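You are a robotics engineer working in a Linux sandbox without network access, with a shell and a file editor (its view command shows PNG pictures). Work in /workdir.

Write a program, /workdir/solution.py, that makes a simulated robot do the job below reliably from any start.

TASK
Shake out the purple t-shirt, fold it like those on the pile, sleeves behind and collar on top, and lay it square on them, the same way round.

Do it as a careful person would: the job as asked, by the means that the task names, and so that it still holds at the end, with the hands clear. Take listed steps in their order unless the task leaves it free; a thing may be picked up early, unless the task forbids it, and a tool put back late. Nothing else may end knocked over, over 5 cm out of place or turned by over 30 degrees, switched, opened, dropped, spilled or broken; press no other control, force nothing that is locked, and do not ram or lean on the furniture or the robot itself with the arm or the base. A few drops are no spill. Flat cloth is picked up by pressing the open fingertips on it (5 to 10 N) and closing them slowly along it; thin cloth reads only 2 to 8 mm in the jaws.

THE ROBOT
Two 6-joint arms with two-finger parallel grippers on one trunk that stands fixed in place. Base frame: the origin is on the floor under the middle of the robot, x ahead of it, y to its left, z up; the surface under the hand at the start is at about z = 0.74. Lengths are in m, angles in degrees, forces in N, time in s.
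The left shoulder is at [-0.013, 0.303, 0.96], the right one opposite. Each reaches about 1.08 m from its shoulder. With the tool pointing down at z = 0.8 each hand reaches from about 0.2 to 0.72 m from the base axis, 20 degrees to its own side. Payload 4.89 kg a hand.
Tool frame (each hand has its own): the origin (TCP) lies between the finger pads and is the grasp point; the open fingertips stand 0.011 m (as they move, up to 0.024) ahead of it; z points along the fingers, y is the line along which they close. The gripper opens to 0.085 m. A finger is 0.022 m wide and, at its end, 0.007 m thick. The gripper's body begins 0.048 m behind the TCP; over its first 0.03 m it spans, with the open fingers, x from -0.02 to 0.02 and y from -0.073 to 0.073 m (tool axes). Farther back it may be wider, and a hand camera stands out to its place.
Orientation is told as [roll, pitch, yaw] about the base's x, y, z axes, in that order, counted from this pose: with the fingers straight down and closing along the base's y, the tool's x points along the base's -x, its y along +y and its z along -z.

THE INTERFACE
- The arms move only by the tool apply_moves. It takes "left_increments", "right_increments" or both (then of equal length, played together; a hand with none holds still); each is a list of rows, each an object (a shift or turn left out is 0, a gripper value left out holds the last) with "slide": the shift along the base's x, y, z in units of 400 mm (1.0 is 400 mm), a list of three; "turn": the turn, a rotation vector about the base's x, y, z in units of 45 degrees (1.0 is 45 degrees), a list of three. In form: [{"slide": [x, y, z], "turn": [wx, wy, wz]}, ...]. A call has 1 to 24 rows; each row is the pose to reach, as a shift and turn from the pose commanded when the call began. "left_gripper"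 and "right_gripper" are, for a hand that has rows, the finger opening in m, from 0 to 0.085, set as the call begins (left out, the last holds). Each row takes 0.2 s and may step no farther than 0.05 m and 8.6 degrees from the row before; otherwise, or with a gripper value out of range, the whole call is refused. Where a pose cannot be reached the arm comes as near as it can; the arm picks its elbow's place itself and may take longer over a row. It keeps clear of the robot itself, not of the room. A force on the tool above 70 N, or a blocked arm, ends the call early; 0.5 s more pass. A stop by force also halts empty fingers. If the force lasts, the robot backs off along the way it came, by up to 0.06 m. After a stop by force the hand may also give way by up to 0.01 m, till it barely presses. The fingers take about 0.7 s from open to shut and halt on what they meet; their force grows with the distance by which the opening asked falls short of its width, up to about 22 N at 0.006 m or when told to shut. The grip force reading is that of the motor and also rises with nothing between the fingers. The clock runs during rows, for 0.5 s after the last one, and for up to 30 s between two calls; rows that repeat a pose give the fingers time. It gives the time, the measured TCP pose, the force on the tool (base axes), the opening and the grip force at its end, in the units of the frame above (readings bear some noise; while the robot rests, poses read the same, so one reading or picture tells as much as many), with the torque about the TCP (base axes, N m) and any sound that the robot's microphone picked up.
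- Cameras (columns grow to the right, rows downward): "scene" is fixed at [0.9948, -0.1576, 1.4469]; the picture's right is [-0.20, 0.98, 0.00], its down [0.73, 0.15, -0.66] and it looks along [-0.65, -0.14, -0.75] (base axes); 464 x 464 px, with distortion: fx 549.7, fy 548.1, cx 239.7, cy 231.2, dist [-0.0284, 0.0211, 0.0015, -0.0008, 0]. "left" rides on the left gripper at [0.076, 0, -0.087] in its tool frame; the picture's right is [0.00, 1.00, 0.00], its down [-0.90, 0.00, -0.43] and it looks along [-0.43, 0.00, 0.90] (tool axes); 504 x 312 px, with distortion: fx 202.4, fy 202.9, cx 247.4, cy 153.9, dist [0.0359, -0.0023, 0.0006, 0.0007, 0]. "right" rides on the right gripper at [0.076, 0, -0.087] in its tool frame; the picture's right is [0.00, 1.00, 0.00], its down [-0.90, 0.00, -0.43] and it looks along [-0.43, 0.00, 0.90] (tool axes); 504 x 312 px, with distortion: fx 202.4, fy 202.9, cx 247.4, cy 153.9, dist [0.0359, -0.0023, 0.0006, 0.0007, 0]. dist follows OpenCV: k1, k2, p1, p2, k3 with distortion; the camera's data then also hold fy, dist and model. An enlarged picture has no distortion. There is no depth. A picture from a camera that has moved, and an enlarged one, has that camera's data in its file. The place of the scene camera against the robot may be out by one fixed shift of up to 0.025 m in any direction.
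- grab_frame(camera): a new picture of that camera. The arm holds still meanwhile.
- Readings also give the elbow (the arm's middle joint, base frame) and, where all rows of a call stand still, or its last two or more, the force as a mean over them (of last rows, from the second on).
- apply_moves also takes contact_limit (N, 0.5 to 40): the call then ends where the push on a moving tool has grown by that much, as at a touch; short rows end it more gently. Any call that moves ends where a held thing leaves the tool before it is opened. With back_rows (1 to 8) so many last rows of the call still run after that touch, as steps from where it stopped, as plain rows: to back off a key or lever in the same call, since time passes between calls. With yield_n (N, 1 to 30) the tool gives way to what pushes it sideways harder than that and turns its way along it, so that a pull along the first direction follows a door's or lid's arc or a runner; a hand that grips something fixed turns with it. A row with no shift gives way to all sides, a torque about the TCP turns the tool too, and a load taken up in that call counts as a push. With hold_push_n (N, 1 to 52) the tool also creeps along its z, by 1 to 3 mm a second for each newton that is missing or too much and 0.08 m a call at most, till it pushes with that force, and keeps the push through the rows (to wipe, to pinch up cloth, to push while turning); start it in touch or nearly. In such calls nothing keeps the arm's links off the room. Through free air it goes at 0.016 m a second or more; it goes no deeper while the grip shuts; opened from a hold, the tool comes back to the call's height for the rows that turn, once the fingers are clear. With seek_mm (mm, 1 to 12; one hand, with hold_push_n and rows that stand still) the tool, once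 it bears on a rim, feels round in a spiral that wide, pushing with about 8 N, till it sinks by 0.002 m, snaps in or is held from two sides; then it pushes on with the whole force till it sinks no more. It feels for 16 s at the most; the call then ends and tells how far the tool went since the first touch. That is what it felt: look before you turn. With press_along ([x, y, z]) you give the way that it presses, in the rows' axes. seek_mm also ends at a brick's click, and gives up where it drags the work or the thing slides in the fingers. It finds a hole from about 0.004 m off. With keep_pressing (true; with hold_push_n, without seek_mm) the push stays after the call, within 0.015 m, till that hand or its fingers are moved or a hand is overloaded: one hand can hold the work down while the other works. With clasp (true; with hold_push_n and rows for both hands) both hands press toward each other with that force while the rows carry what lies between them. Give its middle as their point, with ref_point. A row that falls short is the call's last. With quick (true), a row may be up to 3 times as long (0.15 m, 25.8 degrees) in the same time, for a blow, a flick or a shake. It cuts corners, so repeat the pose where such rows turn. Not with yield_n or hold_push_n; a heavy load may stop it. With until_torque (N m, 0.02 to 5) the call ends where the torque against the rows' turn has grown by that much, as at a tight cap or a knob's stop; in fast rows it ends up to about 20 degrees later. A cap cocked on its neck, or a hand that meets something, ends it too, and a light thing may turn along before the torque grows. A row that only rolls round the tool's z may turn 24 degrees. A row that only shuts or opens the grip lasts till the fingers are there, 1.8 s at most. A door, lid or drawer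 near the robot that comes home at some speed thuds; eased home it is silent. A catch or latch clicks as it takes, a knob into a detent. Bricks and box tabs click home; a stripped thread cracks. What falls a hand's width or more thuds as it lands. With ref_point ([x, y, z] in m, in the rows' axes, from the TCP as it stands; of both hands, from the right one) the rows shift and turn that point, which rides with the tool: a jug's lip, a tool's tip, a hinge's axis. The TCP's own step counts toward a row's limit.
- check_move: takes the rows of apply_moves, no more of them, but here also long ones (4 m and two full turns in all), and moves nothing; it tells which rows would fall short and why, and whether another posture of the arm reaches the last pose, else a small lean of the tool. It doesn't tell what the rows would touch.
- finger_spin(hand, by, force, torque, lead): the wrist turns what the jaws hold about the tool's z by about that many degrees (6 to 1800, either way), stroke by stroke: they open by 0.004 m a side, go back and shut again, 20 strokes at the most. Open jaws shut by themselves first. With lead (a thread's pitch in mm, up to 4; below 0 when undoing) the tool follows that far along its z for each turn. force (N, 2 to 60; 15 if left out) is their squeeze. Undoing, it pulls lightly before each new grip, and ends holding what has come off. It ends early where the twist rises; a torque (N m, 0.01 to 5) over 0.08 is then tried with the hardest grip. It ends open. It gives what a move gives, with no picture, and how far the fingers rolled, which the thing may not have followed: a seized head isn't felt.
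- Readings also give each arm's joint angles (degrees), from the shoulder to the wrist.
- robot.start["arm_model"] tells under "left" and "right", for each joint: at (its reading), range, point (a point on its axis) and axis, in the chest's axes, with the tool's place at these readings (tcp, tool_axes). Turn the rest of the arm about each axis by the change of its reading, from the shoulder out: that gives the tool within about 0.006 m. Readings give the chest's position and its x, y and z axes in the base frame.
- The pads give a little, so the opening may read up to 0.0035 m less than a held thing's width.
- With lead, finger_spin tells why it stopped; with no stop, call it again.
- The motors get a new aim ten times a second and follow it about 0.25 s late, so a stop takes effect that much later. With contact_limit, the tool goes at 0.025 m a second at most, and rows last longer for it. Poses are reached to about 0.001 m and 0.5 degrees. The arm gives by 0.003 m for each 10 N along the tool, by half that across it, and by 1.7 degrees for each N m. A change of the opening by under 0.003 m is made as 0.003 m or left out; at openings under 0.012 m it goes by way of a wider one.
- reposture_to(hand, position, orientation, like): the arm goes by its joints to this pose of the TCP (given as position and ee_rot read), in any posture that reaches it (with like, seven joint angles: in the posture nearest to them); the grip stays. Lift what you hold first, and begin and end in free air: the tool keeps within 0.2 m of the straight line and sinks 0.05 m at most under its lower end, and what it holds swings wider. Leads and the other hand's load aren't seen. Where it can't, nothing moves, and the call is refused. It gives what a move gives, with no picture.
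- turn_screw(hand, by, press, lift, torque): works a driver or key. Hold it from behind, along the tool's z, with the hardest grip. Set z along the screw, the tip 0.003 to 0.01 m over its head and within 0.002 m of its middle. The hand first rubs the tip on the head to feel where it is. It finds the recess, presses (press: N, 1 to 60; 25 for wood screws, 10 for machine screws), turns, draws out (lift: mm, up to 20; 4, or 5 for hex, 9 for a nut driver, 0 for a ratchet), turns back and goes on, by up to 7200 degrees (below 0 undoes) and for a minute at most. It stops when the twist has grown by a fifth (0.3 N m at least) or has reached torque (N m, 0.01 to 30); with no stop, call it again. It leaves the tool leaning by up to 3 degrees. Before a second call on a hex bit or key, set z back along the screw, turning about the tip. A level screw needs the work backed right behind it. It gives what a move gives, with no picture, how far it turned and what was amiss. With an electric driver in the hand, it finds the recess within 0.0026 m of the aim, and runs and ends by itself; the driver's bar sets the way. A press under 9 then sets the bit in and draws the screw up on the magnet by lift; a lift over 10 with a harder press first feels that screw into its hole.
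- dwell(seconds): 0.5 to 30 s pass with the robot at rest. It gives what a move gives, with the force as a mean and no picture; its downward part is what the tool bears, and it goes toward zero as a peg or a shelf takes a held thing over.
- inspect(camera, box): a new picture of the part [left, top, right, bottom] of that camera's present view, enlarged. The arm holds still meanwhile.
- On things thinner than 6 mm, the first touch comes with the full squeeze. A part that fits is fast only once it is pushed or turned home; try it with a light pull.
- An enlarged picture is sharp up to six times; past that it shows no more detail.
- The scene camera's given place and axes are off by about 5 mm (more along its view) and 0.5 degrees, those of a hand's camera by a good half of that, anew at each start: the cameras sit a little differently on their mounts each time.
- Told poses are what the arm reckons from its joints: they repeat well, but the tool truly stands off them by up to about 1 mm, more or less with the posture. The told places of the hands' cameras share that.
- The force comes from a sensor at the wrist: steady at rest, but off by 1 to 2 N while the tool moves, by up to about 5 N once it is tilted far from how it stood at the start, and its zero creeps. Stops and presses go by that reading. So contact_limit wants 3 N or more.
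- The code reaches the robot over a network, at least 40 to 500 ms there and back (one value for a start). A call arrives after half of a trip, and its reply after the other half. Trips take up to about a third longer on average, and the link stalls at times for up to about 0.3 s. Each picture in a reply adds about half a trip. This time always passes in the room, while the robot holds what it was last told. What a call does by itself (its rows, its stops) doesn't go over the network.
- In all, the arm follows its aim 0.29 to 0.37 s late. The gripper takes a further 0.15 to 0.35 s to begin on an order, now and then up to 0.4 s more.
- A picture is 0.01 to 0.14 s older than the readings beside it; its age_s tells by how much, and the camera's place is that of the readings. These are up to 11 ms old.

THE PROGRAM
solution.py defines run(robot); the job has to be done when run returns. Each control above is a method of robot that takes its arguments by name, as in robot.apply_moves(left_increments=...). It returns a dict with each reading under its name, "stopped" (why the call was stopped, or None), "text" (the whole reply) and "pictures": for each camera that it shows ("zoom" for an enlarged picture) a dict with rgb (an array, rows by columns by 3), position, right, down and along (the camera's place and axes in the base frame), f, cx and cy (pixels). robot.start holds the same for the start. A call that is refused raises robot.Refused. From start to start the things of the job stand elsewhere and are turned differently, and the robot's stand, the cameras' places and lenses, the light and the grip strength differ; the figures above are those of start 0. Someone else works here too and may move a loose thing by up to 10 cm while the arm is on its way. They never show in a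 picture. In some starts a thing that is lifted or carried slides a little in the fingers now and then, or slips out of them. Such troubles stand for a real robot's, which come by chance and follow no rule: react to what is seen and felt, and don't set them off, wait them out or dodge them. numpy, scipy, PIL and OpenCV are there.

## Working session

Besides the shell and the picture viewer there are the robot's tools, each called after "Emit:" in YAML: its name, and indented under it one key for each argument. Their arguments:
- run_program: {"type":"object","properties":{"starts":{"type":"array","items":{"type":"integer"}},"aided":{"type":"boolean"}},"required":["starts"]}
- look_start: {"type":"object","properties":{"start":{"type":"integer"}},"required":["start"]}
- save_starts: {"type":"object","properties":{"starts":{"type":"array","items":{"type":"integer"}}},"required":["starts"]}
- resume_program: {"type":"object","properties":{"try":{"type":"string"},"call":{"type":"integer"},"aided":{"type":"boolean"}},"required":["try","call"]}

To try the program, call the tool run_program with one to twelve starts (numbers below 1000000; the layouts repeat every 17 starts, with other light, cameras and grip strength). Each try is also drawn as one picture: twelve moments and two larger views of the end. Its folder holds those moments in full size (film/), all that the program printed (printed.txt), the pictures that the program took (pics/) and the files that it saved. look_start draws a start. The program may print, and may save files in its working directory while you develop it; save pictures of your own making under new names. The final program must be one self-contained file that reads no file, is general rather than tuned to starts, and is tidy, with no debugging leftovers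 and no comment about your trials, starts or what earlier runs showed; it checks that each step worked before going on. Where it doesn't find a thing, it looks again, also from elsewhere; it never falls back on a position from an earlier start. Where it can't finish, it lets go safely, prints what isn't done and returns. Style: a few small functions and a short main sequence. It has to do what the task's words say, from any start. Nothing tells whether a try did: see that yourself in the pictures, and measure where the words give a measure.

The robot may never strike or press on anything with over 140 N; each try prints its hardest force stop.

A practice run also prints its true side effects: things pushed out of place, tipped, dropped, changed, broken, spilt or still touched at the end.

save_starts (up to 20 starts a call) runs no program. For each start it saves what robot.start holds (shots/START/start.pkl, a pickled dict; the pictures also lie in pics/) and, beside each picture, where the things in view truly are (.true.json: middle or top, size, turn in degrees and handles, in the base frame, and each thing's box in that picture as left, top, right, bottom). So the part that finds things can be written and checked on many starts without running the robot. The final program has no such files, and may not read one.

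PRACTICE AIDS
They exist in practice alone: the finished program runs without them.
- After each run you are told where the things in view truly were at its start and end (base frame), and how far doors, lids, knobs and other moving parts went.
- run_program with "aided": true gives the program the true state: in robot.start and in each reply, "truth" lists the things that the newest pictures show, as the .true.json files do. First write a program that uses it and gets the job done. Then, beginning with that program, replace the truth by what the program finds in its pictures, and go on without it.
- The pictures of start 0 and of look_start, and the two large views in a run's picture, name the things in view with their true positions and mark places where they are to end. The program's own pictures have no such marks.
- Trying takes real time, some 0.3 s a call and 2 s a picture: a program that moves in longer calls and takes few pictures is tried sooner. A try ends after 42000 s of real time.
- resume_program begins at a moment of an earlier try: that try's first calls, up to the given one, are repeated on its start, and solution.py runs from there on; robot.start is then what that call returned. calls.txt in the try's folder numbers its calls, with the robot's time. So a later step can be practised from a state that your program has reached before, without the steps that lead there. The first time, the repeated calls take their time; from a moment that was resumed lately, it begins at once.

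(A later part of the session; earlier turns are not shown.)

```bash
cd /workdir; cat dev/c3_spread.py
```

```text
# ---------------------------------------------------------------- the shape of a t-shirt
# In a shirt's frame the origin is the middle of the hem and y points to the collar.

def polyline(*corners, spacing=0.015):
    return np.vstack([np.linspace(a, b, max(2, int(norm(np.subtract(b, a)) / spacing))) for a, b in zip(corners, corners[1:])])


HEM = polyline((-0.14, 0), (0.14, 0))
HEM_END = np.vstack([HEM, mirrored(polyline((HALF_WIDTH, 0.02), (HALF_WIDTH, 0.11)))])
FLANK = polyline((HALF_WIDTH, 0.02), (HALF_WIDTH, 0.22))
SHOULDERS = mirrored(polyline((0, 0.43), (0.03, 0.435), (0.052, 0.445), (0.075, 0.433), (0.125, 0.406), spacing=0.008))


def gaps(cloth, frame, shape):
    """How far each point of a shape lies outside the cloth."""
    return ndimage.map_coordinates(cloth.gap, ((frame.world(shape) - GRID[0, 0]) / CELL).T, order=1, mode="nearest")


def fit(cloth, frame, shape):
    """The frame near this one in which the shape lies best on the cloth's outline."""
    def moved(change):
        return Frame(frame.origin + change[:2], frame.angle + 300 * change[2])

    best = optimize.least_squares(lambda change: np.r_[gaps(cloth, moved(change), shape), 0.15 * change],
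                                  np.zeros(3), loss="soft_l1", f_scale=0.003, x_scale=0.01)
    return moved(best.x)


def find_hem(cloth):
    """The frame of the likeliest hem, a straight edge of the shirt's width between square corners, and its misfit."""
    def misfit(frame):
        hollow = above(gaps(cloth, frame, HEM_END * [0.8, 0.8] + [0, 0.03]), 0)
        x, y = frame.local(cloth.outline).T
        stray = above(abs(x[y < 0.1]).max(initial=0), 0.19) + above(-y.min(), 0.03)
        return np.minimum(abs(gaps(cloth, frame, HEM_END)), 0.03).mean() + hollow.mean() + 0.2 * stray

    guesses = [Frame((a + b) / 2, angle(b - a) + 90) for a, b in itertools.permutations(cloth.corners, 2)
               if 0.22 < norm(b - a) < 0.36]
    frames = [fit(cloth, frame, HEM_END) for frame in sorted(guesses, key=misfit)[:5]]
    return min(((frame, misfit(frame)) for frame in frames), key=lambda found: found[1], default=(None, 1))


def flat_frame(cloth, hem, slack):
    """The shirt's frame if it lies flat and open with both sleeves out, within limits times the slack; else None."""
    x, y = hem.local(cloth.outline).T
    short = LENGTH - y[abs(x) < 0.08].max()
    body = np.vstack([mirrored(FLANK[:-3]), HEM, SHOULDERS - [0, short]])
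    frame = fit(cloth, hem, body)
    misfit = abs(gaps(cloth, frame, body))
    sleeves = min(x[y > 0.2].max(initial=0), -x[y > 0.2].min(initial=0))
    if max(abs(short) / 0.025, misfit.mean() / 0.0034, np.percentile(misfit, 95) / 0.011) < slack and sleeves > 0.175:
        return frame


def tip_spot(cloth, tip, depth=0.016):
    """Where to pinch a tip of the outline, and the direction into the cloth."""
    inward = unit(cloth.points[norm(cloth.points - tip) < 0.05].mean(0) - tip)
    return tip + depth * inward, inward


def hem_corner(cloth, frame, side):
    points = frame.local(cloth.outline)
    points = points[points[:, 1] < 0.12]
    return points[np.argmax(points @ [side, -1])]


# ---------------------------------------------------------------- shaking out

def strain(hand, points, height):
    """A rough cost of having this hand at these points."""
    away, other = norm(points - BASE[hand][:2]), norm(points - BASE[hand][:2] * [1, -1])
    reach = np.hypot(away, height - BASE[hand][2])
    return 100 * above(reach, 0.85) + 3000 * above(reach, 1.05) + 500 * above(0.33, away) + 500 * above(0.47, other)


def pair_strain(left, right, height=0):
    crossing = abs(line_turn(left, right))
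    return strain("left", left, height) + strain("right", right, height) + 0.1 * above(crossing, 45) + 3 * above(crossing, 85)


def either_way(first, second):
    return np.minimum(pair_strain(first, second), pair_strain(second, first))


def placements(table, footprint, cost):
    """For each direction, the frame on the free top that costs least: [(cost, frame)], best first."""
    found = []
    for degrees in np.arange(0, 360, 10) + table.frame.angle:
        frame = Frame([0, 0], degrees)

        def where(point):
            return table.spots + frame.world(point)

        crowding = at(table.crowding, table.spots[:, None] + frame.world(footprint))
        costs = 1500 * crowding.max(1) + 3000 * crowding.mean(1) + cost(where, degrees)
        costs += 30 * norm(where(footprint.mean(0)) - table.frame.world([-0.04, 0.26]))
        found.append((costs.min(), Frame(table.spots[costs.argmin()], degrees)))
    return sorted(found, key=lambda option: option[0])


def lay_ways(held, frame, offsets, drop, turn=0):
    """Ways that lift the held points till the cloth hangs free, shake it, and lay it down along the frame's y."""
    top, start = drop + 0.05, frame.world([0, 1.08 * drop])
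    middle = held.mean(0)
    ways = []
    for point, offset in zip(held, offsets):
        arm = angle(point - middle)
        radius = np.linspace(0.95 * norm(point - middle), 0.92 * abs(offset), 4)
        way = [waypoint(middle + radius[0] * heading(arm), 0.13)]
        way += [waypoint(middle + k / 3 * (start - middle) + radius[k] * heading(arm + k / 3 * turn),
                         top * share, turn=k / 3 * turn) for k, share in ((1, 0.7), (2, 0.95), (3, 1))]
        way += [waypoint(way[-1][:2], top + 0.09, turn=turn)]
        way += [waypoint(frame.world([taut * offset, short * drop]), 0.012 + high * drop, turn=turn)
                for short, high, taut in zip((1.08, 0.82, 0.49, 0.2, 0), V["profile"], (0.94, 0.97, 0.98, 1, 1))]
        ways.append(way)
    return ways


def draw_out(arms, table, cloth):
    """Lifts the shirt by a tip and lays it down in a line, so that its farthest corner shows at the other end."""
    def routes(hands, held):
        def cost(where, _):
            near, far = where([0, 0]), where([0, 0.48])
            inland = table.frame.local(where([0, 0.3]))[:, 1]
            return strain(hands[0], near, 0) + strain(hands[0], where([0, 0.54]), 0.6) + either_way(near, far) + 2000 * above(0.19, inland)

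        for extra, frame in placements(table, mirrored(polyline((0.03, -0.02), (0.11, 0.25), (0.08, 0.48), spacing=0.06)), cost)[:3]:
            yield extra, lay_ways(held, frame, [0], 0.5), frame

    tips = cloth.outline[::4]
    slimness = np.array([-np.sum(norm(cloth.points[::4] - tip) < 0.06) / 700 for tip in tips])
    score = slimness + 1.5 * norm(tips - cloth.points.mean(0)) - 5 * at(table.crowding, tips) + 0.01 * RANDOM.normal(size=len(tips))
    for _ in range(4):
        tip = tips[score.argmax()]
        plan = plan_carry([tip_spot(cloth, tip)], routes, table.relief)
        if plan:
            return lay(arms, table, plan, 0.5, thickness=0.012)
        score[norm(tips - tip) < 0.06] = -np.inf


def lay_strain(where, x, drop):
    """A rough cost of a lay with the left hand this far to the left and the right hand opposite."""
    return sum(pair_strain(where([x, y]), where([-x, y]), height) for y, height in ((0, 0), (1.08 * drop, drop + 0.1)))


def plan_two_handed(table, spots, drop, half, places, sides=(1, -1), bite=0.04):
    """Lays the cloth from two spots, held 2 * half apart, at one of places(x of the left hand).
    Side +1 puts the first spot on the left of the frame's y."""
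    def routes(hands, held):
        first = SIDE[hands[0]]
        options = [(cost, frame, side) for side in sides for cost, frame in places(side * first * half)]
        for cost, frame, side in sorted(options, key=lambda option: option[0]):
            offsets = [side * half, -side * half]
            turn = line_turn(*frame.world([[offsets[0], 0], [offsets[1], 0]])[::first]) - line_turn(*held[::first])
            turn += wrap(angle(side * frame.x) - angle(held[0] - held[1]) - turn)
            yield cost, lay_ways(held, frame, offsets, drop, turn), frame

    return plan_carry(spots, routes, table.relief, bite)


def folding_places(table, side):
    """Where the shirt can be laid, with the left hand on this side of it, and then folded: [(cost, frame)]."""
    def cost(where, degrees):
        laying = lay_strain(where, 0.135 * side, 0.44)
        halving = np.min([sum(pair_strain(where([x, y]), where([-x, y])) for y in (-0.02, 0.39)) for x in (0.07, -0.07)], 0)
        sides = sum(np.minimum(either_way(where([0.15 * side, 0]), where([0.21 * side, 0.32])), 30) for side in (1, -1))
        return laying + halving + sides + V["turn_cost"] * above(abs(wrap(degrees + 180 - table.pile.angle)), 25)

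    def sequel(laid):
        frames = [Frame(laid.world(drift), laid.angle) for drift in mirrored([[0.015, 0], [0.015, -0.03]])]
        halvings = [plan_half_fold(table, frame, [[0.066, 0.42], [-0.066, 0.42]]) for frame in frames]
        return sum(0.08 * plan.cost if plan else 120 for plan in halvings)

    footprint = mirrored(polyline((0, -0.035), (0.175, -0.03), (0.175, 0.2), (0.225, 0.32), (0.07, 0.435), (0, 0.435), spacing=0.06))
    return [(rough + sequel(frame), frame) for rough, frame in placements(table, footprint, cost)[:6]]


def lay(arms, table, plan, drop, thickness, stroke=0.0):
    """Carries out a lay; gives the frame along which the cloth was laid, or None."""
    if plan and arms.carry(plan, thickness, stroke=stroke, shake_at=4):
        table.shirt_at = plan.note[0].world([0, drop / 2])
        return plan.note[0]


def lay_by_tips(arms, table, cloth, tips, sides=(1, -1)):
    """Hangs the shirt from two tips of its outline."""
    spots = [tip_spot(cloth, tip) for tip in tips]
    half = 0.49 * norm(spots[0][0] - spots[1][0]) - 0.018
    footprint = mirrored(polyline((0, -0.02), (half + 0.02, -0.02), (half * 0.8, 0.33), (0, 0.36), spacing=0.07))

    def places(x):
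        return placements(table, footprint, lambda where, _: lay_strain(where, x, 0.34))[:3]

    if half > 0.11:
        return lay(arms, table, plan_two_handed(table, spots, 0.34, half, places, sides), 0.3, thickness=0.008, stroke=-0.03)


def far_tips(cloth, laid):
    """The tip that hung lowest, and the one farthest from it."""
    first = cloth.corners[np.argmax(laid.local(cloth.corners)[:, 1])]
    return first, cloth.corners[np.argmax(norm(cloth.corners - first))]


def sleeve_tips(cloth, hem):
    points = cloth.outline[hem.local(cloth.outline)[:, 1] > 0.2]
    return [points[np.argmax(hem.local(points) @ [side, 0.3])] for side in (1, -1)]


def lay_by_hem(arms, table, cloth, hem, face_up):
    """Hangs the shirt from the corners of its hem and lays it on its face where both hands can fold it."""
    P = V["flip_pinch" if face_up else "hem_pinch"]
    corners = np.array([hem_corner(cloth, hem, side) for side in (1, -1)])
    inward = unit(np.array(P["inward"], float))
    spots = [(hem.world(corner + np.multiply(P["inset"], [-side, 1])), hem.world(inward * [-side, 1]) - hem.origin)
             for corner, side in zip(corners, (1, -1))]
    half = HALF_WIDTH - 0.002 - P["inset"][0] - inward[0] * P["bite"] / 2
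    plan = plan_two_handed(table, spots, 0.44, half, lambda x: table.folding_places[np.sign(x)], [-1 if face_up else 1], P["bite"])
    return lay(arms, table, plan, 0.42, thickness=0.004, stroke=P["stroke"])


def shake_out(arms, table):
    """Lays the shirt down again and again till it lies flat on its face; gives what is seen then, and its frame."""
    laid, history = None, []
    for _ in range(16):
        cloth = find(arms, "purple", table.shirt_at, 0.006)
        table.shirt_at = cloth.points.mean(0)
        hem, misfit = find_hem(cloth)
        face_up = len(cloth.emblem) * CELL ** 2 > 0.002
        if misfit < 0.009 and not face_up and history[-1:] in (["hem"], ["flip"]):
            flat = flat_frame(cloth, hem, min(0.7 + 0.3 * max(history.count("hem"), 1), 1.7))
            if flat:
                return cloth, flat
        tangled = history[-1:] == ["tips"] and cloth.area < 0.055 or history[-3:] == ["tips"] * 3
        if misfit < 0.009 and face_up and V["flip"] == "sleeves" and history[-2:] != ["sleeves"] * 2:
            step, laid = "sleeves", lay_by_tips(arms, table, cloth, sleeve_tips(cloth, hem), [1])
        elif misfit < 0.009 and history[-3:] not in (["hem"] * 3, ["flip"] * 3) and (laid or history[-1:] != ["hem"]):
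            step, laid = "flip" if face_up else "hem", lay_by_hem(arms, table, cloth, hem, face_up)
        elif laid and not tangled:
            step, laid = "tips", lay_by_tips(arms, table, cloth, far_tips(cloth, laid))
        else:
            step, laid = "draw", draw_out(arms, table, cloth)
        history.append(step)
    raise Unfinished("the shirt could not be spread flat")
```

```bash
cd /workdir; cat dev/c4_fold.py; cat dev/hook.py; cat dev/x2.py; cat dev/b.py
```

```text
# ---------------------------------------------------------------- folding

FOLD_LINE = 0.092


def arc(start, end, top, height, lean):
    """A way that turns cloth over from one point to another."""
    return [waypoint(start + k * (end - start), 0.004 + k * height + top * (1 - abs(2 * k - 1) ** 1.5),
                     k * lean * unit(end - start)) for k in np.arange(1, 7) / 6]


def follow(arms, cloth, frame, side):
    """Looks at the shirt again and finds its frame by the part of the outline that was left alone."""
    still = frame.local(cloth.outline[::4])
    still = still[side * still[:, 0] < 0.04]
    now = find(arms, "purple", frame.world([0, LENGTH / 2]), 0.008)
    shifts = [0, now.points.mean(0) - cloth.points.mean(0)]
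    frames = [fit(now, Frame(frame.origin + shift, frame.angle), still) for shift in shifts]
    frame = min(frames, key=lambda found: abs(gaps(now, found, still)).mean())
    if abs(gaps(now, frame, still)).mean() > 0.008:
        raise Spoiled("the shirt slid out of shape")
    return now, frame


def flap_spot(cloth, frame, side, zone):
    """Where to take hold of a side's hem corner or sleeve, and how far that part sticks out over the fold line."""
    points = frame.local(cloth.outline) * [side, 1]
    points = points[points[:, 1] < 0.14] if zone == "hem" else points[points[:, 1] >= 0.22]
    excess = points[:, 0].max() - FOLD_LINE
    if zone == "hem":
        points = points[points[:, 0] > FOLD_LINE + 0.5 * excess] if excess > 0 else points
        return points[np.argmax(points @ [1, -0.7])] + [-0.01, 0.012], excess
    return points[points[:, 0] > FOLD_LINE + excess - 0.012].mean(0) - [0.01, 0], excess


def plan_side_fold(table, frame, side, spots, layer=0, bite=0.03):
    """Turns the cloth at these spots, given as if on the left side, over that side's fold line."""
    def routes(hands, held):
        ways = []
        for point, (x, y) in zip(held, frame.local(held) * [side, 1]):
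            sleeve = y > 0.15
            goal = [side * min(2 * FOLD_LINE + V["slack"] - x, 0.06 if len(spots) == 2 or not sleeve else V["reach"]), y if sleeve else 0.012]
            top = max(0.7 * (x - FOLD_LINE), 0.03 if len(spots) == 2 or not sleeve else V["top"])
            ways.append(arc(point, frame.world(goal), top, V["sleeve_z"][layer] if sleeve else V["hem_z"], V["sleeve_lean" if sleeve else "hem_lean"]))
        yield 0, ways

    return plan_carry([(frame.world([side * x, y]), -side * frame.x) for x, y in spots], routes, table.relief, bite)


def fold_sides(arms, table, cloth, frame):
    """Folds both sides with their sleeves onto the back; gives what is seen then, and the frame."""
    for layer, side in enumerate(sorted((1, -1), key=lambda side: side * frame.x @ table.frame.y)):
        bite = V["side_bite"]
        for zones in V["order"]:
            spots, excesses = zip(*[flap_spot(cloth, frame, side, zone) for zone in zones])
            plan = plan_side_fold(table, frame, side, spots, layer, bite) if min(excesses) > 0.02 else None
            if plan:
                bite = bite if arms.carry(plan, stroke=V["side_stroke"]) else 0.042
                cloth, frame = follow(arms, cloth, frame, side)
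    return cloth, frame


def strip_frame(cloth, frame):
    """The frame of a shirt whose sides are folded in, from the middles of its two ends."""
    x, y = frame.local(cloth.points).T
    ends = [frame.world([np.percentile(x[abs(y - y.min() - place) < 0.03], [2, 98]).mean(), y.min() + place]) for place in (0.06, 0.34)]
    frame = Frame(ends[0], angle(ends[1] - ends[0]))
    return Frame(frame.world([0, np.percentile(frame.local(cloth.points)[:, 1], 1) - 0.004]), frame.angle)


def plan_half_fold(table, frame, spots):
    def routes(hands, held):
        yield 0, [arc(point, frame.world([x, y - V["half_travel"]]), V["half_top"], V["half_z"], V["half_lean"]) for point, (x, y) in zip(held, frame.local(held))]

    return plan_carry([(frame.world(spot), -frame.y) for spot in spots], routes, table.relief, V["half_bite"])


def fold_in_half(arms, table, cloth, frame):
    """Brings the shoulders over to the hem, so that the collar and the print face up."""
    for depth in V["half_depth"] + np.array([0, 0.007, 0.015]):
        frame = strip_frame(cloth, frame)
        x, y = frame.local(cloth.points).T
        plans = (plan_half_fold(table, frame, [[place, y[abs(x - place) < 0.008].max() - depth] for place in (half, -half)])
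                 for half in (0.066, 0.074))
        held = arms.carry(next(filter(None, plans), None), thickness=0.006, force=9, stroke=V["half_stroke"])
        cloth = find(arms, "purple", frame.world([0, LENGTH / (4 if held else 2)]), 0.014)
        length = np.ptp(frame.local(cloth.outline)[:, 1])
        if length < 0.27:
            return cloth
        if length < np.ptp(y) - 0.03:
            break
    raise Spoiled("the shirt could not be folded in half")


# ---------------------------------------------------------------- laying it on the pile

def plan_move(table, package, goal, size, inward, pull):
    """Lifts the folded shirt by the edge from which a direction leads in, and lays it on the goal.
    pull: (distance left, height) along the way's end, for a hold 0.16 from the far edge; the first is the carrying height."""
    def way(hand, local, turn, stop):
        scale, low = (size / 2 @ abs(inward) - local @ inward) / 0.16, pull[-1][1]
        start, back = goal.world(pull[0][0] * inward), goal.world(inward) - goal.origin
        points = [waypoint(package.world(local + 0.02 * inward), 0.07)]
        for k in (0.1, 0.3, 0.55, 0.8, 1):
            frame = Frame(package.origin + k * (start - package.origin), package.angle + k * turn)
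            points.append(waypoint(frame.world(local + 0.03 * (1 - k) * inward), min(0.12 + 0.4 * k, low + scale * (pull[0][1] - low)), turn=k * turn))
        for short, height in pull[1:]:
            if hand == "left" and short < stop:
                short, height = stop, np.interp(stop, *np.transpose(pull[::-1]))
            points.append(waypoint(goal.world(local + short * scale * inward), low + scale * (height - low),
                                   -V["stack_lean"] * back * (1 - short / pull[1][0] * 0.7), turn))
        return points

    def routes(hands, held):
        least = wrap(goal.angle - package.angle)
        for stop in (0, 0.025, 0.045, 0.065):
            for turn in [least] + [least - 360 * np.sign(least)] * int(abs(least) > 130):
                yield abs(turn) / 4 + V["stop_cost"] * stop, [way(hand, local, turn, stop) for hand, local in zip(hands, package.local(held))]

    spots = [end * left_of(inward) * (size / 2 - 0.022) - inward * (size / 2 - V["stack_bite"] / 2 + 0.006) for end in (1, -1)]
    spots = np.minimum(spots, [1, size[1] / 2 - 0.045])
    return plan_carry([(package.world(spot), package.world(inward) - package.origin) for spot in spots], routes, table.relief, V["stack_bite"])


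def staging_place(table):
    """A place beside the pile where a folded shirt lies the same way round and both hands reach it."""
    frame = Frame([0, 0], table.pile.angle)
    crowding = at(table.crowding, table.spots[:, None] + frame.world(mirrored([[0.1, 0.12], [0.1, 0], [0.1, -0.12]])))
    cost = 3000 * crowding.max(1) + 100 * norm(table.spots - table.pile.world([0.3, 0]))
    cost += pair_strain(*(table.spots + frame.world([-0.08, y]) for y in (-0.09, 0.09)))
    return Frame(table.spots[cost.argmin()], frame.angle)


def plan_staging(table, package, goal, size):
    plans = [plan_move(table, package, goal, size, inward, [(0.11, 0.11), (0.06, 0.07), (0.025, 0.04), (0, 0.025)])
             for inward in np.array([[1.0, 0], [-1, 0], [0, 1]])]
    return min(filter(None, plans), key=lambda plan: plan.cost, default=None)


def plan_stacking(table, package, size):
    """Lifts the folded shirt by one edge onto the pile."""
    goal = Frame(table.pile.world(V["offset"]), table.pile.angle)
    plans = (plan_move(table, package, goal, size, np.array(inward, float), pull) for inward, pull in V["edges"])
    return next(filter(None, plans), None)


def stack(arms, table, cloth):
    for _ in range(4):
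        package, size = rectangle(cloth)
        table.find_pile(arms)
        place = staging_place(table)
        plan, staged = plan_stacking(table, package, size), plan_stacking(table, place, size)
        if staged and (plan is None or plan.cost > staged.cost + 250) and (move := plan_staging(table, package, place, size)):
            arms.carry(move, thickness=0.014, force=12, stroke=-V["stack_stroke"])
            package = place
        elif arms.carry(plan, thickness=0.014, force=12, stroke=-V["stack_stroke"], slow_from=V["slow_from"]):
            return find(arms, "purple", table.pile.origin, PILE_HEIGHT + 0.014, height=0.36)
        cloth = find(arms, "purple", package.origin, 0.014)
    raise Spoiled("the folded shirt could not be taken to the pile")


def run(robot):
    arms = Arms(robot)
    try:
        table = Table(arms)
        table.folding_places = {side: folding_places(table, side) for side in (1, -1)}
        cloth, frame = shake_out(arms, table)
        cloth, frame = fold_sides(arms, table, cloth, frame)
        cloth = fold_in_half(arms, table, cloth, frame)
        rectangle(stack(arms, table, cloth))
    except Unfinished as reason:
        print("Not done:", reason)
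    arms.travel({}, opening=0.085)


# ================= development hook
import sys, time, traceback
_PART = [(0.24, 0.12), (0.16, 0.125), (0.11, 0.16), (0.068, 0.163), (0.04, 0.115), (0.015, 0.084), (0, 0.067)]
V = dict(order=[["hem", "sleeve"], ["sleeve"], ["hem"], ["sleeve"], ["hem"]], reach=0.03, top=0.075, turn_cost=0.25, pinch_wait=1,
         lay_wait=5, lay_step=0.045, profile=(1.03, 0.64, 0.26, 0.06, 0), flip="sleeves",
         hem_pinch=dict(inward=[1, 0], inset=[0.010, 0.014], bite=0.028, stroke=-0.02),
         flip_pinch=dict(inward=[0, 1], inset=[0.014, 0.010], bite=0.028, stroke=0.03),
         side_bite=0.03, side_stroke=0.02, slack=0.01, hem_z=0.014, hem_lean=10, sleeve_z=(0.024, 0.034), sleeve_lean=30,
         half_travel=0.40, half_top=0.15, half_z=0.038, half_bite=0.04, half_lean=40, half_depth=0.015, half_stroke=0.025,
         edges=[([1, 0], _PART)], offset=[0, 0.003], stack_bite=0.05, stack_lean=40, stack_stroke=0.02, slow_from=9, stop_cost=12000, cap=400)
_log = open("log.txt", "w"); _poses = open("poses.txt", "w"); _S = SimpleNamespace(k=0, arms=None, pic=None, truth=None, tag="", cpu=time.process_time())
def _r(x): return np.round(np.asarray(x, float), 3).tolist()
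def say(*a):
    print(f"{_S.arms.reading['clock']:6.1f}" if _S.arms else "", *a, file=_log, flush=True)
class _Robot:
    def __init__(s, r): s.r, s.start, s.n, s.Refused = r, r.start, 0, r.Refused
    def apply_moves(s, **a):
        out = s.r.apply_moves(**a); s.n += 1
        if out["stopped"]: say("   STOP", s.n, str(out["stopped"])[:150])
        for l in out.get("text", "").split("\n"):
            if "as far as" in l or "short" in l: say("   SHORT", s.n, l[:220])
        print(s.n, out["clock"], len(a.get("left_increments") or a["right_increments"]), *[k for k in ("quick", "hold_push_n") if k in a], *[(h[0], _r(out[h + "_position"]), out[h + "_ee_rot"], out[h + "_gripper_width"], out.get(h + "_joint angles")) for h in SIDE], file=_poses, flush=True)
        f = max(np.linalg.norm(out[h + "_ft_force"]) for h in SIDE)
        if f > 20: say("   FORCE", s.n, round(f))
        return out
    def grab_frame(s, **a):
        if _S.arms.reading["clock"] > V["cap"] and a["camera"] != "scene" and not _S.arms.holding(["left"]) and not _S.arms.holding(["right"]): V["cap"] = 1e9; raise Unfinished("cap")
        out = s.r.grab_frame(**a); s.n += 1; _S.pic = out["pictures"][a["camera"]]; _S.truth = out.get("truth"); return out
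def _ortho(p, c, z, half=.33, res=.0015, frame=None):
    g = np.stack(np.meshgrid(np.arange(half, -half, -res), np.arange(half, -half, -res)), -1)
    ray = np.dstack([Frame(c, frame or 0).world(g), np.full(g.shape[:2], TABLE + z)]) - p["position"]
    d = np.maximum(ray @ p["along"], 1e-3); x, y = ray @ p["right"] / d, ray @ p["down"] / d
    k1, k2, p1, p2, k3 = p.get("dist", np.zeros(5)); r2 = np.minimum(x * x + y * y, 4); q = 1 + r2 * (k1 + r2 * k2)
    return cv2.remap(np.ascontiguousarray(p["rgb"]), np.float32(p["f"] * x * q + p["cx"]), np.float32(p.get("fy", p["f"]) * y * q + p["cy"]), cv2.INTER_CUBIC)[..., ::-1]
def peek(arms):
    say("  peek call", arms.robot.n)
    for c in ("scene", "left", "right"):
        cv2.imwrite(f"p{_S.k:02d}_{arms.robot.n}_{c}.png", np.asarray(arms.robot.grab_frame(camera=c)["pictures"][c]["rgb"])[..., ::-1])
    return True
def _wrap(name, after=None, owner=None):
    f = getattr(owner, name) if owner else globals()[name]
    def g(*a, **k):
        if name in _TAGS: _S.tag = _TAGS[name]; say(name, "call", _S.arms.robot.n)
        out = f(*a, **k)
        if after: after(out, *a, **k)
        return out
    setattr(owner, name, g) if owner else globals().__setitem__(name, g)
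_TAGS = dict(draw_out="draw", lay_by_tips="tips", lay_by_hem="hem", fold_sides="side", fold_in_half="half", plan_staging="staged", plan_stacking="placed")
def _found(c, arms, colour, centre, level, height=None):
    if colour == "purple":
        _S.k += 1; cv2.imwrite(f"v{_S.k:02d}_{_S.tag}.png", _ortho(_S.pic, c.points.mean(0), level))
    t = [t for t in _S.truth or [] if colour in t["name"] and "shirt" in t["name"]]
    say("  see", colour, _S.k, "call", arms.robot.n, _r(c.points.mean(0)), "area", round(c.area, 4), "emblem", round(len(c.emblem) * .04), "whole", c.whole, *[{k: v for k, v in x.items() if k not in ("name", "box")} for x in t[:1]])
    if colour == "purple" and _S.tag in ("placed", "staged", "half"):
        cv2.imwrite(f"w{_S.k:02d}_{_S.tag}.png", _ortho(_S.pic, _S.table.pile.origin if _S.tag == "placed" else c.points.mean(0), level, .18, .0008, _S.table.pile.angle))
def _plan(p, spots, *a, **k):
    if any(f.name == "sequel" for f in traceback.extract_stack()): return
    cpu = time.process_time(); _S.cpu, d = cpu, cpu - _S.cpu
    say("  plan", _r([s[0] for s in spots]), p and (round(p.cost), [(_r(n.origin), round(n.angle)) for n in p.note]), "cpu", round(d, 1))
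    for h, path in (p.paths.items() if p else []):
        say("     ", h, "closing", round(p.pinches[h].closing), "from", _r(path[0]), "to", _r(path[-1]), "leans", np.round(norm(path[:, 3:5])).astype(int).tolist())
def _pinched(ok, arms, plan, *a):
    say("  pinch", ok, *[(h, arms.reading[h + "_gripper_width"], _r((arms.pose(h) - plan.paths[h][0])[:3]), _r(arms.reading[h + "_ft_force"])) for h in plan.paths])
_release = Arms.release
def _rel(self, plan, *a, **k):
    say("  release", *[(h, self.reading[h + "_gripper_width"], _r((self.pose(h) - p[-1])[:3])) for h, p in plan.paths.items()]); return _release(self, plan, *a, **k)
Arms.release = _rel
for _n in _TAGS: _wrap(_n)
_wrap("find", _found); _wrap("plan_carry", _plan); _wrap("pinch", _pinched, Arms)
_wrap("travel", lambda ok, arms, goals, *a, **k: ok or say("   TRAVEL FAILED", {h: (_r(g), _r(arms.pose(h))) for h, g in goals.items()}), Arms)
_wrap("find_hem", lambda o, c: say("  hem", o[0] and (_r(o[0].origin), round(o[0].angle)), round(o[1], 4)))
_wrap("plan_travel", lambda o, *a: (o.tight > .04 or len(o.route) > 4) and say("   route", len(o.route), "tight", round(o.tight, 3), "cost", round(o.cost)))
_wrap("strip_frame", lambda o, c, f: say("  strip", _r(o.origin), round(o.angle, 1), [_r(np.percentile(p[abs(p[:, 1] - y) < .01, 0], [0, 100])) for p in [o.local(c.points)] for y in (.02, .1, .2, .3, .37) if (abs(p[:, 1] - y) < .01).any()]))
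_wrap("flat_frame", lambda o, c, h, k: say("  flat", o and (_r(o.origin), round(o.angle)), _r(np.ptp(h.local(c.outline), axis=0))))
_wrap("rectangle", lambda o, c: say("  rect", _r(o[0].origin), round(o[0].angle, 1), _r(o[1]), "extent", _r([o[0].local(c.outline).min(0), o[0].local(c.outline).max(0)])))
_wrap("flap_spot", lambda o, c, f, s, z: o[1] > .02 and say("  flap", s, z, _r(o[0]), round(o[1], 3)))
_wrap("follow", lambda o, *a: say("  frame", _r(o[1].origin), round(o[1].angle, 1)))
_wrap("set_pile", lambda o, t, c: setattr(_S, "table", t), Table)
_init = Arms.__init__
def _ini(self, robot): _init(self, robot); _S.arms = self
Arms.__init__ = _ini
_run = run
def run(robot):
    sc = robot.start["pictures"].get("scene")
    V.update(VARIANTS.get(str(round(float(sc["f"]) + float(sc["position"][0]), 3)), {}) if sc else {}); say(V)
    try: globals().get("experiment", _run)(_Robot(robot))
    except Exception:
        say(traceback.format_exc()); print("CRASH", traceback.format_exc()[-300:])
    say("end")
def plan_hang(table, package, goal, size, places, pull, bite):
    """fold edge hold; places: x of the holds"""
    inward = np.array([0, 1.0])
    def way(hand, local, turn):
        hang, low = size[1] / 2 - local[1], pull[-1][1]
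        start = goal.world([0, pull[0][0] * hang])
        top = low + pull[0][1] * hang
        points = [waypoint(package.world(local + [0, 0.03]), 0.07)]
        for k in (0.1, 0.3, 0.55, 0.8, 1):
            frame = Frame(package.origin + k * (start - package.origin), package.angle + k * turn)
            points.append(waypoint(frame.world(local + [0, 0.06 * (1 - k)]), min(0.12 + 0.4 * k, top), turn=k * turn))
        for short, height in pull[1:-1] + [(0, 0)]:
            points.append(waypoint(goal.world(local + [0, short * hang]), low + height * hang, -V["stack_lean"] * goal.y * (1 - 0.7 * short), turn))
        return points
    def routes(hands, held):
        least = wrap(goal.angle - package.angle)
        yield 0, [way(hand, local, least) for hand, local in zip(hands, package.local(held))]
    spots = [[x, -(size[1] / 2 - bite / 2 + 0.006)] for x in places]
    return plan_carry([(package.world(spot), package.y) for spot in spots], routes, table.relief, bite)

HANG = [(1.0, 1.02), (0.95, 0.86), (0.62, 0.70), (0.31, 0.42), (0.125, 0.19), (0, 0.067)]

def touch(arms, frame, point, closing, start, end, force, level):
    hand = "right"; yaw = frame.angle + closing - 90; spot = frame.world(point)
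    swing = angle(spot - BASE[hand][:2]); yaw = swing + wrap(yaw - swing, 180)
    arms.press({hand: np.array(waypoint(spot, 0, turn=yaw))}, start, level, force)
    say("  touch", _r(arms.pose(hand)), _r(arms.reading[hand + "_ft_force"]))
    if end != start:
        arms.go({hand: [arms.pose(hand)]}, settle=2, opening=end, hold_push_n=force, press_along=[0, 0, -1])
    say("  touch", _r(arms.pose(hand)), _r(arms.reading[hand + "_ft_force"]))
    arms.go({hand: [arms.pose(hand) + [0, 0, 0.07, 0, 0, 0]]}, step=0.03, settle=0)

def experiment(robot):
    V["cap"] = 1e9
    arms = Arms(robot); table = Table(arms); _S.tag = "staged"
    cloth = find(arms, "purple", table.shirt_at, 0.02)
    package, size = rectangle(cloth)
    goal = Frame(table.pile.world([0, 0.0]), table.pile.angle)
    plan = plan_hang(table, package, goal, size, [0.0], HANG, 0.066)
    _S.tag = "placed"
    held = arms.pinch(plan, 0.014, 12)
    def fol(index, **o): return arms.go({h: p[index] for h, p in plan.paths.items()}, **o)
    fol(slice(1, 7), step=0.035); fol(slice(7, None), step=0.02, wait=2)
    arms.release(plan, -0.03)
    def look(): return rectangle(find(arms, "purple", table.pile.origin, PILE_HEIGHT + 0.02, height=0.36))
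    f, size = look()
    bite = 0.04
    spots = [(f.world([x, -(size[1] / 2 - bite / 2 + 0.006)]), f.y) for x in (size[0] / 2 - 0.02, 0.02 - size[0] / 2)]
    def routes(hands, held):
        ways = []
        for (x, y), side in zip(f.local(held), (1, -1)):
            end = np.array([x + 0.006 * side, -0.114 + (y + size[1] / 2) - 0.008])
            mid = (table.pile.local(f.world([x, y])) + end) / 2
            ways.append([waypoint(f.world([x, y]), 0.085), waypoint(table.pile.world(mid), 0.085, -20 * f.y), waypoint(table.pile.world(end), 0.064, -35 * f.y)])
        yield 0, ways
    relief = table.relief.copy(); table.relief = np.where(relief == PILE_HEIGHT, 0, relief)
    plan = plan_carry(spots, routes, table.relief, bite)
    if plan:
        arms.carry(plan, thickness=0.058, force=9, stroke=-0.02)
        look()
    table.find_pile(arms) if False else None
import sys; sys.path.insert(0,'/workdir/dev'); import mk
F=['c1_arms.py','c2_see.py','c3_spread.py','c4_fold.py','hook.py']
def build(V={},extra=[]): mk.build(F+extra,V)
if __name__=='__main__': build()
```

```bash
cd /workdir; ls runs | tr '\n' ' '; echo; ls runs/022*; cat dev/mk.py; cat dev/mocks.sh; cat dev/mock2.py; cat dev/tb.py; cat dev/seq.py; cat dev/vs.py
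```

```text
002_start1 003_start1 004_start1 004_start15 004_start5 005_start1 007_start1 007_start103 007_start120 007_start137 007_start154 007_start171 007_start18 007_start188 007_start35 007_start52 007_start69 007_start86 009_start1 009_start103 009_start120 009_start18 009_start23 009_start35 009_start40 009_start52 009_start57 009_start6 009_start69 009_start86 010_start1 010_start18 010_start23 010_start40 010_start57 010_start6 011_start0 011_start10 011_start11 011_start12 011_start13 011_start2 011_start3 011_start4 011_start5 011_start7 011_start8 011_start9 012_start1 012_start14 012_start15 012_start16 012_start21 012_start22 012_start24 012_start27 012_start29 012_start6 013_start1 013_start6 014_start0 014_start1 014_start10 014_start13 014_start16 014_start2 014_start3 014_start4 014_start5 014_start6 014_start7 014_start8 015_start2 017_start17 017_start18 017_start19 017_start20 017_start21 017_start22 017_start23 017_start24 017_start25 017_start26 017_start28 017_start29 019_start205 019_start30 019_start32 019_start33 019_start34 019_start37 019_start38 019_start41 019_start42 019_start44 019_start46 019_start74 020_start34 021_start34 022_start34 
calls.txt
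film
film.png
log.txt
pics
poses.txt
printed.txt
solution.py
v01_.png
v02_staged.png
v03_placed.png
v04_placed.png
w02_staged.png
w03_placed.png
w04_placed.png
import pickle
def key(k):
    sc=pickle.load(open(f'/workdir/shots/{k}/start.pkl','rb'))['pictures']['scene']; return str(round(float(sc['f'])+float(sc['position'][0]),3))
def build(files,V):
    D={key(k):dict(v,start=k) for k,v in V.items()}; assert len(D)==len(V)
    open('/workdir/solution.py','w').write(''.join(open('/workdir/dev/'+f).read() for f in files)+'VARIANTS = '+repr(D)+'\n'); print(list(V))
export OMP_NUM_THREADS=1; cd /workdir
(for k in "$@"; do python3 dev/mock2.py $k; done > /tmp/m1.txt 2>&1 ) & ( for k in "$@"; do python3 dev/mock2.py $k up; done > /tmp/m2.txt 2>&1); wait; cat /tmp/m1.txt /tmp/m2.txt | tr -d "'" | sort -n -s -k1,1
"""kinematic mock: real survey pictures, then a scripted drawn shirt; checks planners and bugs"""
import sys, os, glob, pickle, json, time, numpy as np, cv2, importlib.util
sys.path.insert(0,'/workdir/dev'); import geo, mock1; from lay import L
from scipy.spatial.transform import Rotation as Rot
FLAT=mock1.FLAT; R0=mock1.R0
k=int(sys.argv[1]); os.makedirs(f'/tmp/mock/{k}{"u"*(len(sys.argv)>2)}',exist_ok=True); os.chdir(f'/tmp/mock/{k}{"u"*(len(sys.argv)>2)}')
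sp=importlib.util.spec_from_file_location('m','/workdir/solution.py'); m=importlib.util.module_from_spec(sp); sp.loader.exec_module(m)
from surv import survey; d,P=survey(k)
pk=L[k]['folded pink t-shirt']; PILE=m.Frame(pk['centre'][:2],pk['yaw']+90); RECT=np.array([(.09,-.11),(.09,.11),(-.09,.11),(-.09,-.11)])
W=dict(poly=None,frame=None,bear=None,q=list(P))
class Robot(mock1.Robot):
    def apply_moves(s,**a): return dict(super().apply_moves(**a),stopped=None,text='')
    def grab_frame(s,camera):
        if camera=='scene': return dict(pictures={camera:s.start['pictures'][camera]})
        if W['q']: return dict(pictures={camera:W['q'].pop(0)})
        p=dict(s.start['pictures'][camera]); R=Rot.from_euler('xyz',s.st[camera+'_ee_rot'],degrees=True).as_matrix()@R0
        p.update(position=s.st[camera+'_position']+R@[.076,0,-.087],right=R@[0,1,0],down=R@[-.903,0,-.43],along=R@[-.43,0,.903])
        im=np.full((312,504,3),170,np.uint8)
        def draw(f,q,z,c):
            q=np.vstack([np.linspace(a,b,8) for a,b in zip(q,np.roll(q,-1,0))])
            cv2.fillPoly(im,[np.nan_to_num(geo.project(p,np.c_[f.world(q),np.full(len(q),.74+z)])).round().astype(np.int32)],c)
        B=RECT*.3+[0,-.06]; draw(PILE,RECT,.03,(200,110,150)); draw(PILE,B,.03,(200,130,60))
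        if W['poly'] is None:
            if m._S.tag=='' and W.get('pile'): return dict(pictures={camera:P[0]})
            W['pile']=1
        else:
            draw(W['frame'],W['poly'],.008,(135,100,180))
            if W['bear'] is not None: draw(W['frame'],B+W['bear'],.008,(200,130,60))
        p['rgb']=im; return dict(pictures={camera:p})
def after(name,fn):
    f=getattr(m,name)
    def g(*a,**k):
        t=time.time(); o=f(*a,**k); fn(o,*a); (not o or time.time()-t>5) and print(f'{name}:{bool(o)}:{time.time()-t:.0f}s',end=' '); return o
    setattr(m,name,g)
def drawn(o,*a):
    if o: W.update(frame=o,poly=np.array([(0,-.03),(.04,.02),(.09,.2),(.06,.36),(0,.47),(-.07,.35),(-.05,.2),(-.03,.02)]),bear=None)
def tips(o,*a):
    if o: W.update(frame=m.Frame(o.world([0,.33]),o.angle+180),poly=np.minimum(FLAT,[1,.36]),bear=np.array([0,.25]) if len(sys.argv)>2 and len(a)<5 else None)
def hem(o,*a):
    if o: W.update(frame=m.Frame(o.world([0,-.015]),o.angle),poly=FLAT*[1,1]-np.outer(FLAT[:,0]*(abs(FLAT[:,0])>.22),[.1,0]),bear=None); print('lay',round(m.wrap(o.angle-a[1].frame.angle)),a[1].frame.local(o.origin).round(2),end=' ')
after('draw_out',drawn); after('lay_by_tips',tips); after('lay_by_hem',hem)
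_c=m.Arms.carry; _ps=m.plan_staging
def ps(*a): o=_ps(*a); W['goal']=a[2]; return o
m.plan_staging=ps
def carry(s,plan,*a,**k):
    o=_c(s,plan,*a,**k); t=m._S.tag
    if t in('side','half','staged','placed'): print(t,plan and (''.join(h[0] for h in plan.paths),round(plan.cost))+((round(list(plan.paths.values())[0][-1,5]-list(plan.paths.values())[0][0,5]),[int(m.norm(p[-1,3:5])) for p in plan.paths.values()]) if t in('staged','placed') else ()),end=' ')
    if o and t=='side':
        q=np.vstack([np.linspace(a,b,6) for a,b in zip(W['poly'],np.roll(W['poly'],-1,0))]) if len(W['poly'])<20 else W['poly']
        for p in plan.pinches.values():
            x,y=W['frame'].local(p.spot); side=np.sign(x); z=(q[:,1]<.17) if y<.16 else q[:,1]>=.17; q[z&(side*q[:,0]>.092),0]=side*.092
        W['poly']=q
    if o and t=='half': W.update(frame=m.Frame(W['frame'].world([0,.1]),W['frame'].angle+180),poly=RECT,bear=np.zeros(2))
    if o and t=='staged': W.update(frame=W['goal'])
    if o and t=='placed': W.update(frame=PILE)
    return o
m.Arms.carry=carry
r=Robot(int(d.split('start')[1]) if os.path.exists('/workdir/shots/'+d.split('start')[1]) else k,None); r.start['pictures']={c:geo.load(f'{d}/pics/000_{c}.png') for c in ('scene','left','right')}
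print(k,end=' '); m.run(r); print('clock',r.st['clock'])
"""load the current build and a surveyed table of layout k (cached)"""
import sys, os, glob, pickle, time, numpy as np, importlib.util
sys.path.insert(0,'/workdir/dev'); import geo; from lay import L; from surv import survey
os.makedirs('/tmp/mock/tb',exist_ok=True); os.chdir('/tmp/mock/tb')
src=open('/workdir/solution.py').read(); src=src[:src.index('_log = open')]
import types; m=types.ModuleType('m'); exec(src,m.__dict__)
def table(k):
    d,P=survey(k)
    t=m.Table.__new__(m.Table); v=m.overhead(P[0],.01); c=m.garment(v,v.purple&v.seen); t.shirt_at=c.points.mean(0); t.frame=m.table_edge(v,t.shirt_at); t.read(P[1:])
    pk=L[k]['folded pink t-shirt']; f=m.Frame(pk['centre'][:2],pk['yaw']+90); r=m.rectangle; m.rectangle=lambda c:(f,np.array([.18,.214])); t.set_pile(None); m.rectangle=r
    return t
"""fixed-frame views of the folding steps: seq.py RUN W starts..."""
import sys,glob,re; sys.path.insert(0,'/workdir/dev')
import geo; from tile import *
run=sys.argv[1]; W=int(sys.argv[2]); ims=[]; cols=int(sys.argv[3])
for s in sys.argv[4:]:
    d=f'/workdir/runs/{run}_start{s}'; log=open(d+'/log.txt').read().split('\n')
    i=[k for k,l in enumerate(log) if 'fold_sides' in l][0]
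    m=[re.search(r'flat \(\[(.*), (.*)\], (.*?)\)',l) for l in log[:i] if 'flat ([' in l][-1]; o=np.array([float(m[1]),float(m[2])]); a=np.radians(float(m[3]))
    y=np.array([np.cos(a),np.sin(a)]); x=np.array([-y[1],y[0]])
    ks=[int(re.search(r'see purple (\d+)',l)[1]) for l in log[:i] if 'see purple' in l][-1]
    calls=[int(re.search(r'call (\d+)',l)[1]) for l in log if 'see purple' in l][ks-1:]
    frames=[k+1 for k,l in enumerate(open(d+'/calls.txt')) if 'grab_frame' in l]; fs=sorted(f for f in glob.glob(d+'/pics/*.png') if '000_' not in f)
    n=0
    for c in calls[:cols]:
        p=geo.load(fs[frames.index(c)]); g=np.stack(np.meshgrid(np.arange(.23,-.23,-.001),np.arange(.48,-.05,-.001)),-1)
        P=o+g[...,:1]*x+g[...,1:]*y; uv=np.nan_to_num(geo.project(p,np.dstack([P,np.full(g.shape[:2],.748)]))).astype(np.float32)
        im=cv2.remap(p['rgb'],uv[...,0],uv[...,1],cv2.INTER_CUBIC)[...,::-1].copy(); im=np.clip(im*(225/max(60,np.percentile(im,90))),0,255).astype(np.uint8)
        for q in (-92,92):
            for yy in range(0,530,20): cv2.line(im,(230+q,yy),(230+q,yy+4),(0,255,0),1)
        cv2.line(im,(0,480),(460,480),(0,255,0),1); cv2.putText(im,f'{s} c{c}',(3,18),0,.65,(0,0,255),2); ims.append(im); n+=1
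    ims+=[np.zeros_like(im)]*(cols-n)
tile(ims,cols=cols*max(1,2000//(W*cols)),w=W,h=int(W*53/46))
import sys,glob; sys.path.insert(0,'/workdir/dev')
from tile import *
run=sys.argv[1]; cols=int(sys.argv[2]); w=int(sys.argv[3]); rows=[]; skip=int(sys.argv[4])
for s in sys.argv[5:]:
    fs=sorted(glob.glob(f'/workdir/runs/{run}_start{s}/**/v[0-9]*.png',recursive=True))[skip:][-cols:] if skip<0 else sorted(glob.glob(f'/workdir/runs/{run}_start{s}/**/v[0-9]*.png',recursive=True))[skip:skip+cols]
    for f in fs:
        im=cv2.imread(f); im=np.clip(im*(200/max(60,np.percentile(im,90))),0,255).astype(np.uint8); cv2.putText(im,s+' '+os.path.basename(f)[1:-4],(3,18),0,.65,(0,0,255),2); rows.append(im)
    rows+=[np.zeros((w,w,3),np.uint8)]*(-len(fs)%cols)
tile(rows,cols=cols,w=w,h=w)
```

```bash
cd /workdir; python3 dev/seq.py 019 200 9 32 34 205 46 38 33 42 37 2>&1 | tail -3; cat runs/022*/log.txt | cut -c1-700
```

```text
 {'order': [['hem', 'sleeve'], ['sleeve'], ['hem'], ['sleeve'], ['hem']], 'reach': 0.03, 'top': 0.075, 'turn_cost': 0.25, 'pinch_wait': 1, 'lay_wait': 5, 'lay_step': 0.045, 'profile': (1.03, 0.64, 0.26, 0.06, 0), 'flip': 'sleeves', 'hem_pinch': {'inward': [1, 0], 'inset': [0.01, 0.014], 'bite': 0.028, 'stroke': -0.02}, 'flip_pinch': {'inward': [0, 1], 'inset': [0.014, 0.01], 'bite': 0.028, 'stroke': 0.03}, 'side_bite': 0.03, 'side_stroke': 0.02, 'slack': 0.01, 'hem_z': 0.014, 'hem_lean': 10, 'sleeve_z': (0.024, 0.034), 'sleeve_lean': 30, 'half_travel': 0.4, 'half_top': 0.15, 'half_z': 0.038, 'half_bite': 0.04, 'half_lean': 40, 'half_depth': 0.015, 'half_stroke': 0.025, 'edges': [([1, 0], [(0
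 312.4   see purple 1 call 2 [0.65, -0.395] area 0.0421 emblem 35 whole True {'centre': [0.648, -0.383, 0.754], 'corners': [[0.779, -0.429, 0.762], [0.693, -0.259, 0.764], [0.521, -0.352, 0.757], [0.596, -0.52, 0.742]], 'top_z': 0.777, 'own_corners': [[0.748, -0.434, 0.753], [0.629, -0.506, 0.754], [0.586, -0.386, 0.75], [0.707, -0.339, 0.749]], 'lies_open': 0.29, 'neck': [0.698, -0.482, 0.743]}
 323.0   see pink 1 call 10 [0.451, -0.654] area 0.0383 emblem 55 whole True {'centre': [0.453, -0.656, 0.771], 'size': [0.189, 0.229, 0.021], 'yaw': -153.0, 'tilt': 0, 'foot_top_z': [0.761, 0.782]}
 323.0   rect [0.451, -0.654] -62.0 [0.181, 0.214] extent [[-0.095, -0.11], [0.092, 0.115]]
 325.5   see purple 2 call 12 [0.648, -0.395] area 0.0408 emblem 36 whole True {'centre': [0.648, -0.383, 0.754], 'corners': [[0.779, -0.429, 0.762], [0.693, -0.259, 0.764], [0.521, -0.352, 0.757], [0.596, -0.52, 0.742]], 'top_z': 0.777, 'own_corners': [[0.748, -0.434, 0.753], [0.629, -0.506, 0.754], [0.586, -0.386, 0.75], [0.707, -0.339, 0.749]], 'lies_open': 0.29, 'neck': [0.698, -0.482, 0.743]}
 325.5   rect [0.647, -0.395] -63.0 [0.203, 0.203] extent [[-0.104, -0.105], [0.104, 0.109]]
 325.5   plan [[0.613, -0.328]] (6, []) cpu 3.5
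 325.5       right closing -63 from [0.613, -0.328, 0.0, 0.0, 0.0, 27.0] to [0.431, -0.617, 0.067, -17.025, 33.413, 28.0] leans [0, 0, 0, 0, 0, 0, 7, 15, 22, 30, 38, 38]
 335.7   pinch True ('right', 0.0079, [0.015, -0.028, 0.006], [-1.3, 2.5, 11.7])
 344.5   release ('right', 0.0076, [-0.0, -0.0, 0.0])
 350.9   see purple 3 call 22 [0.455, -0.677] area 0.0319 emblem 31 whole True {'centre': [0.453, -0.662, 0.803], 'corners': [[0.574, -0.706, 0.79], [0.466, -0.56, 0.784], [0.344, -0.628, 0.784], [0.429, -0.783, 0.817]], 'top_z': 0.835, 'own_corners': [[0.526, -0.738, 0.794], [0.471, -0.759, 0.79], [0.398, -0.664, 0.792], [0.498, -0.633, 0.79]], 'lies_open': 0.22, 'neck': [0.499, -0.758, 0.815]}
 350.9   rect [0.455, -0.672] -60.0 [0.169, 0.201] extent [[-0.087, -0.105], [0.086, 0.108]]
 350.9   plan [[0.467, -0.565], [0.356, -0.629]] (159, []) cpu 0.4
 350.9       left closing 5 from [0.467, -0.565, 0.0, -4.576, 52.3, 95.0] to [0.47, -0.525, 0.064, -10.74, 36.704, 95.0] leans [52, 46, 38, 38]
 350.9       right closing -60 from [0.356, -0.629, 0.0, 0.0, 0.0, 30.0] to [0.347, -0.609, 0.064, -7.5, 12.99, 30.0] leans [0, 7, 15, 15]
 362.3   pinch True ('left', 0.0026, [0.007, -0.0, 0.046], [-5.2, 2.8, 8.6]) ('right', 0.005, [0.01, -0.016, 0.05], [-1.1, 3.1, 8.0])
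 364.3   release ('left', 0.0026, [0.001, 0.001, -0.005]) ('right', 0.005, [0.001, -0.001, -0.002])
 367.7    route 4 tight 0.047 cost 67
 374.9   see purple 4 call 32 [0.456, -0.65] area 0.0359 emblem 34 whole True {'centre': [0.452, -0.637, 0.799], 'corners': [[0.582, -0.66, 0.79], [0.476, -0.522, 0.79], [0.332, -0.608, 0.791], [0.449, -0.772, 0.787]], 'top_z': 0.827, 'own_corners': [[0.535, -0.718, 0.799], [0.477, -0.748, 0.797], [0.399, -0.647, 0.79], [0.502, -0.608, 0.79]], 'lies_open': 0.25, 'neck': [0.499, -0.725, 0.817]}
 374.9   rect [0.456, -0.648] -61.0 [0.185, 0.199] extent [[-0.097, -0.104], [0.098, 0.104]]
 374.9 end
```

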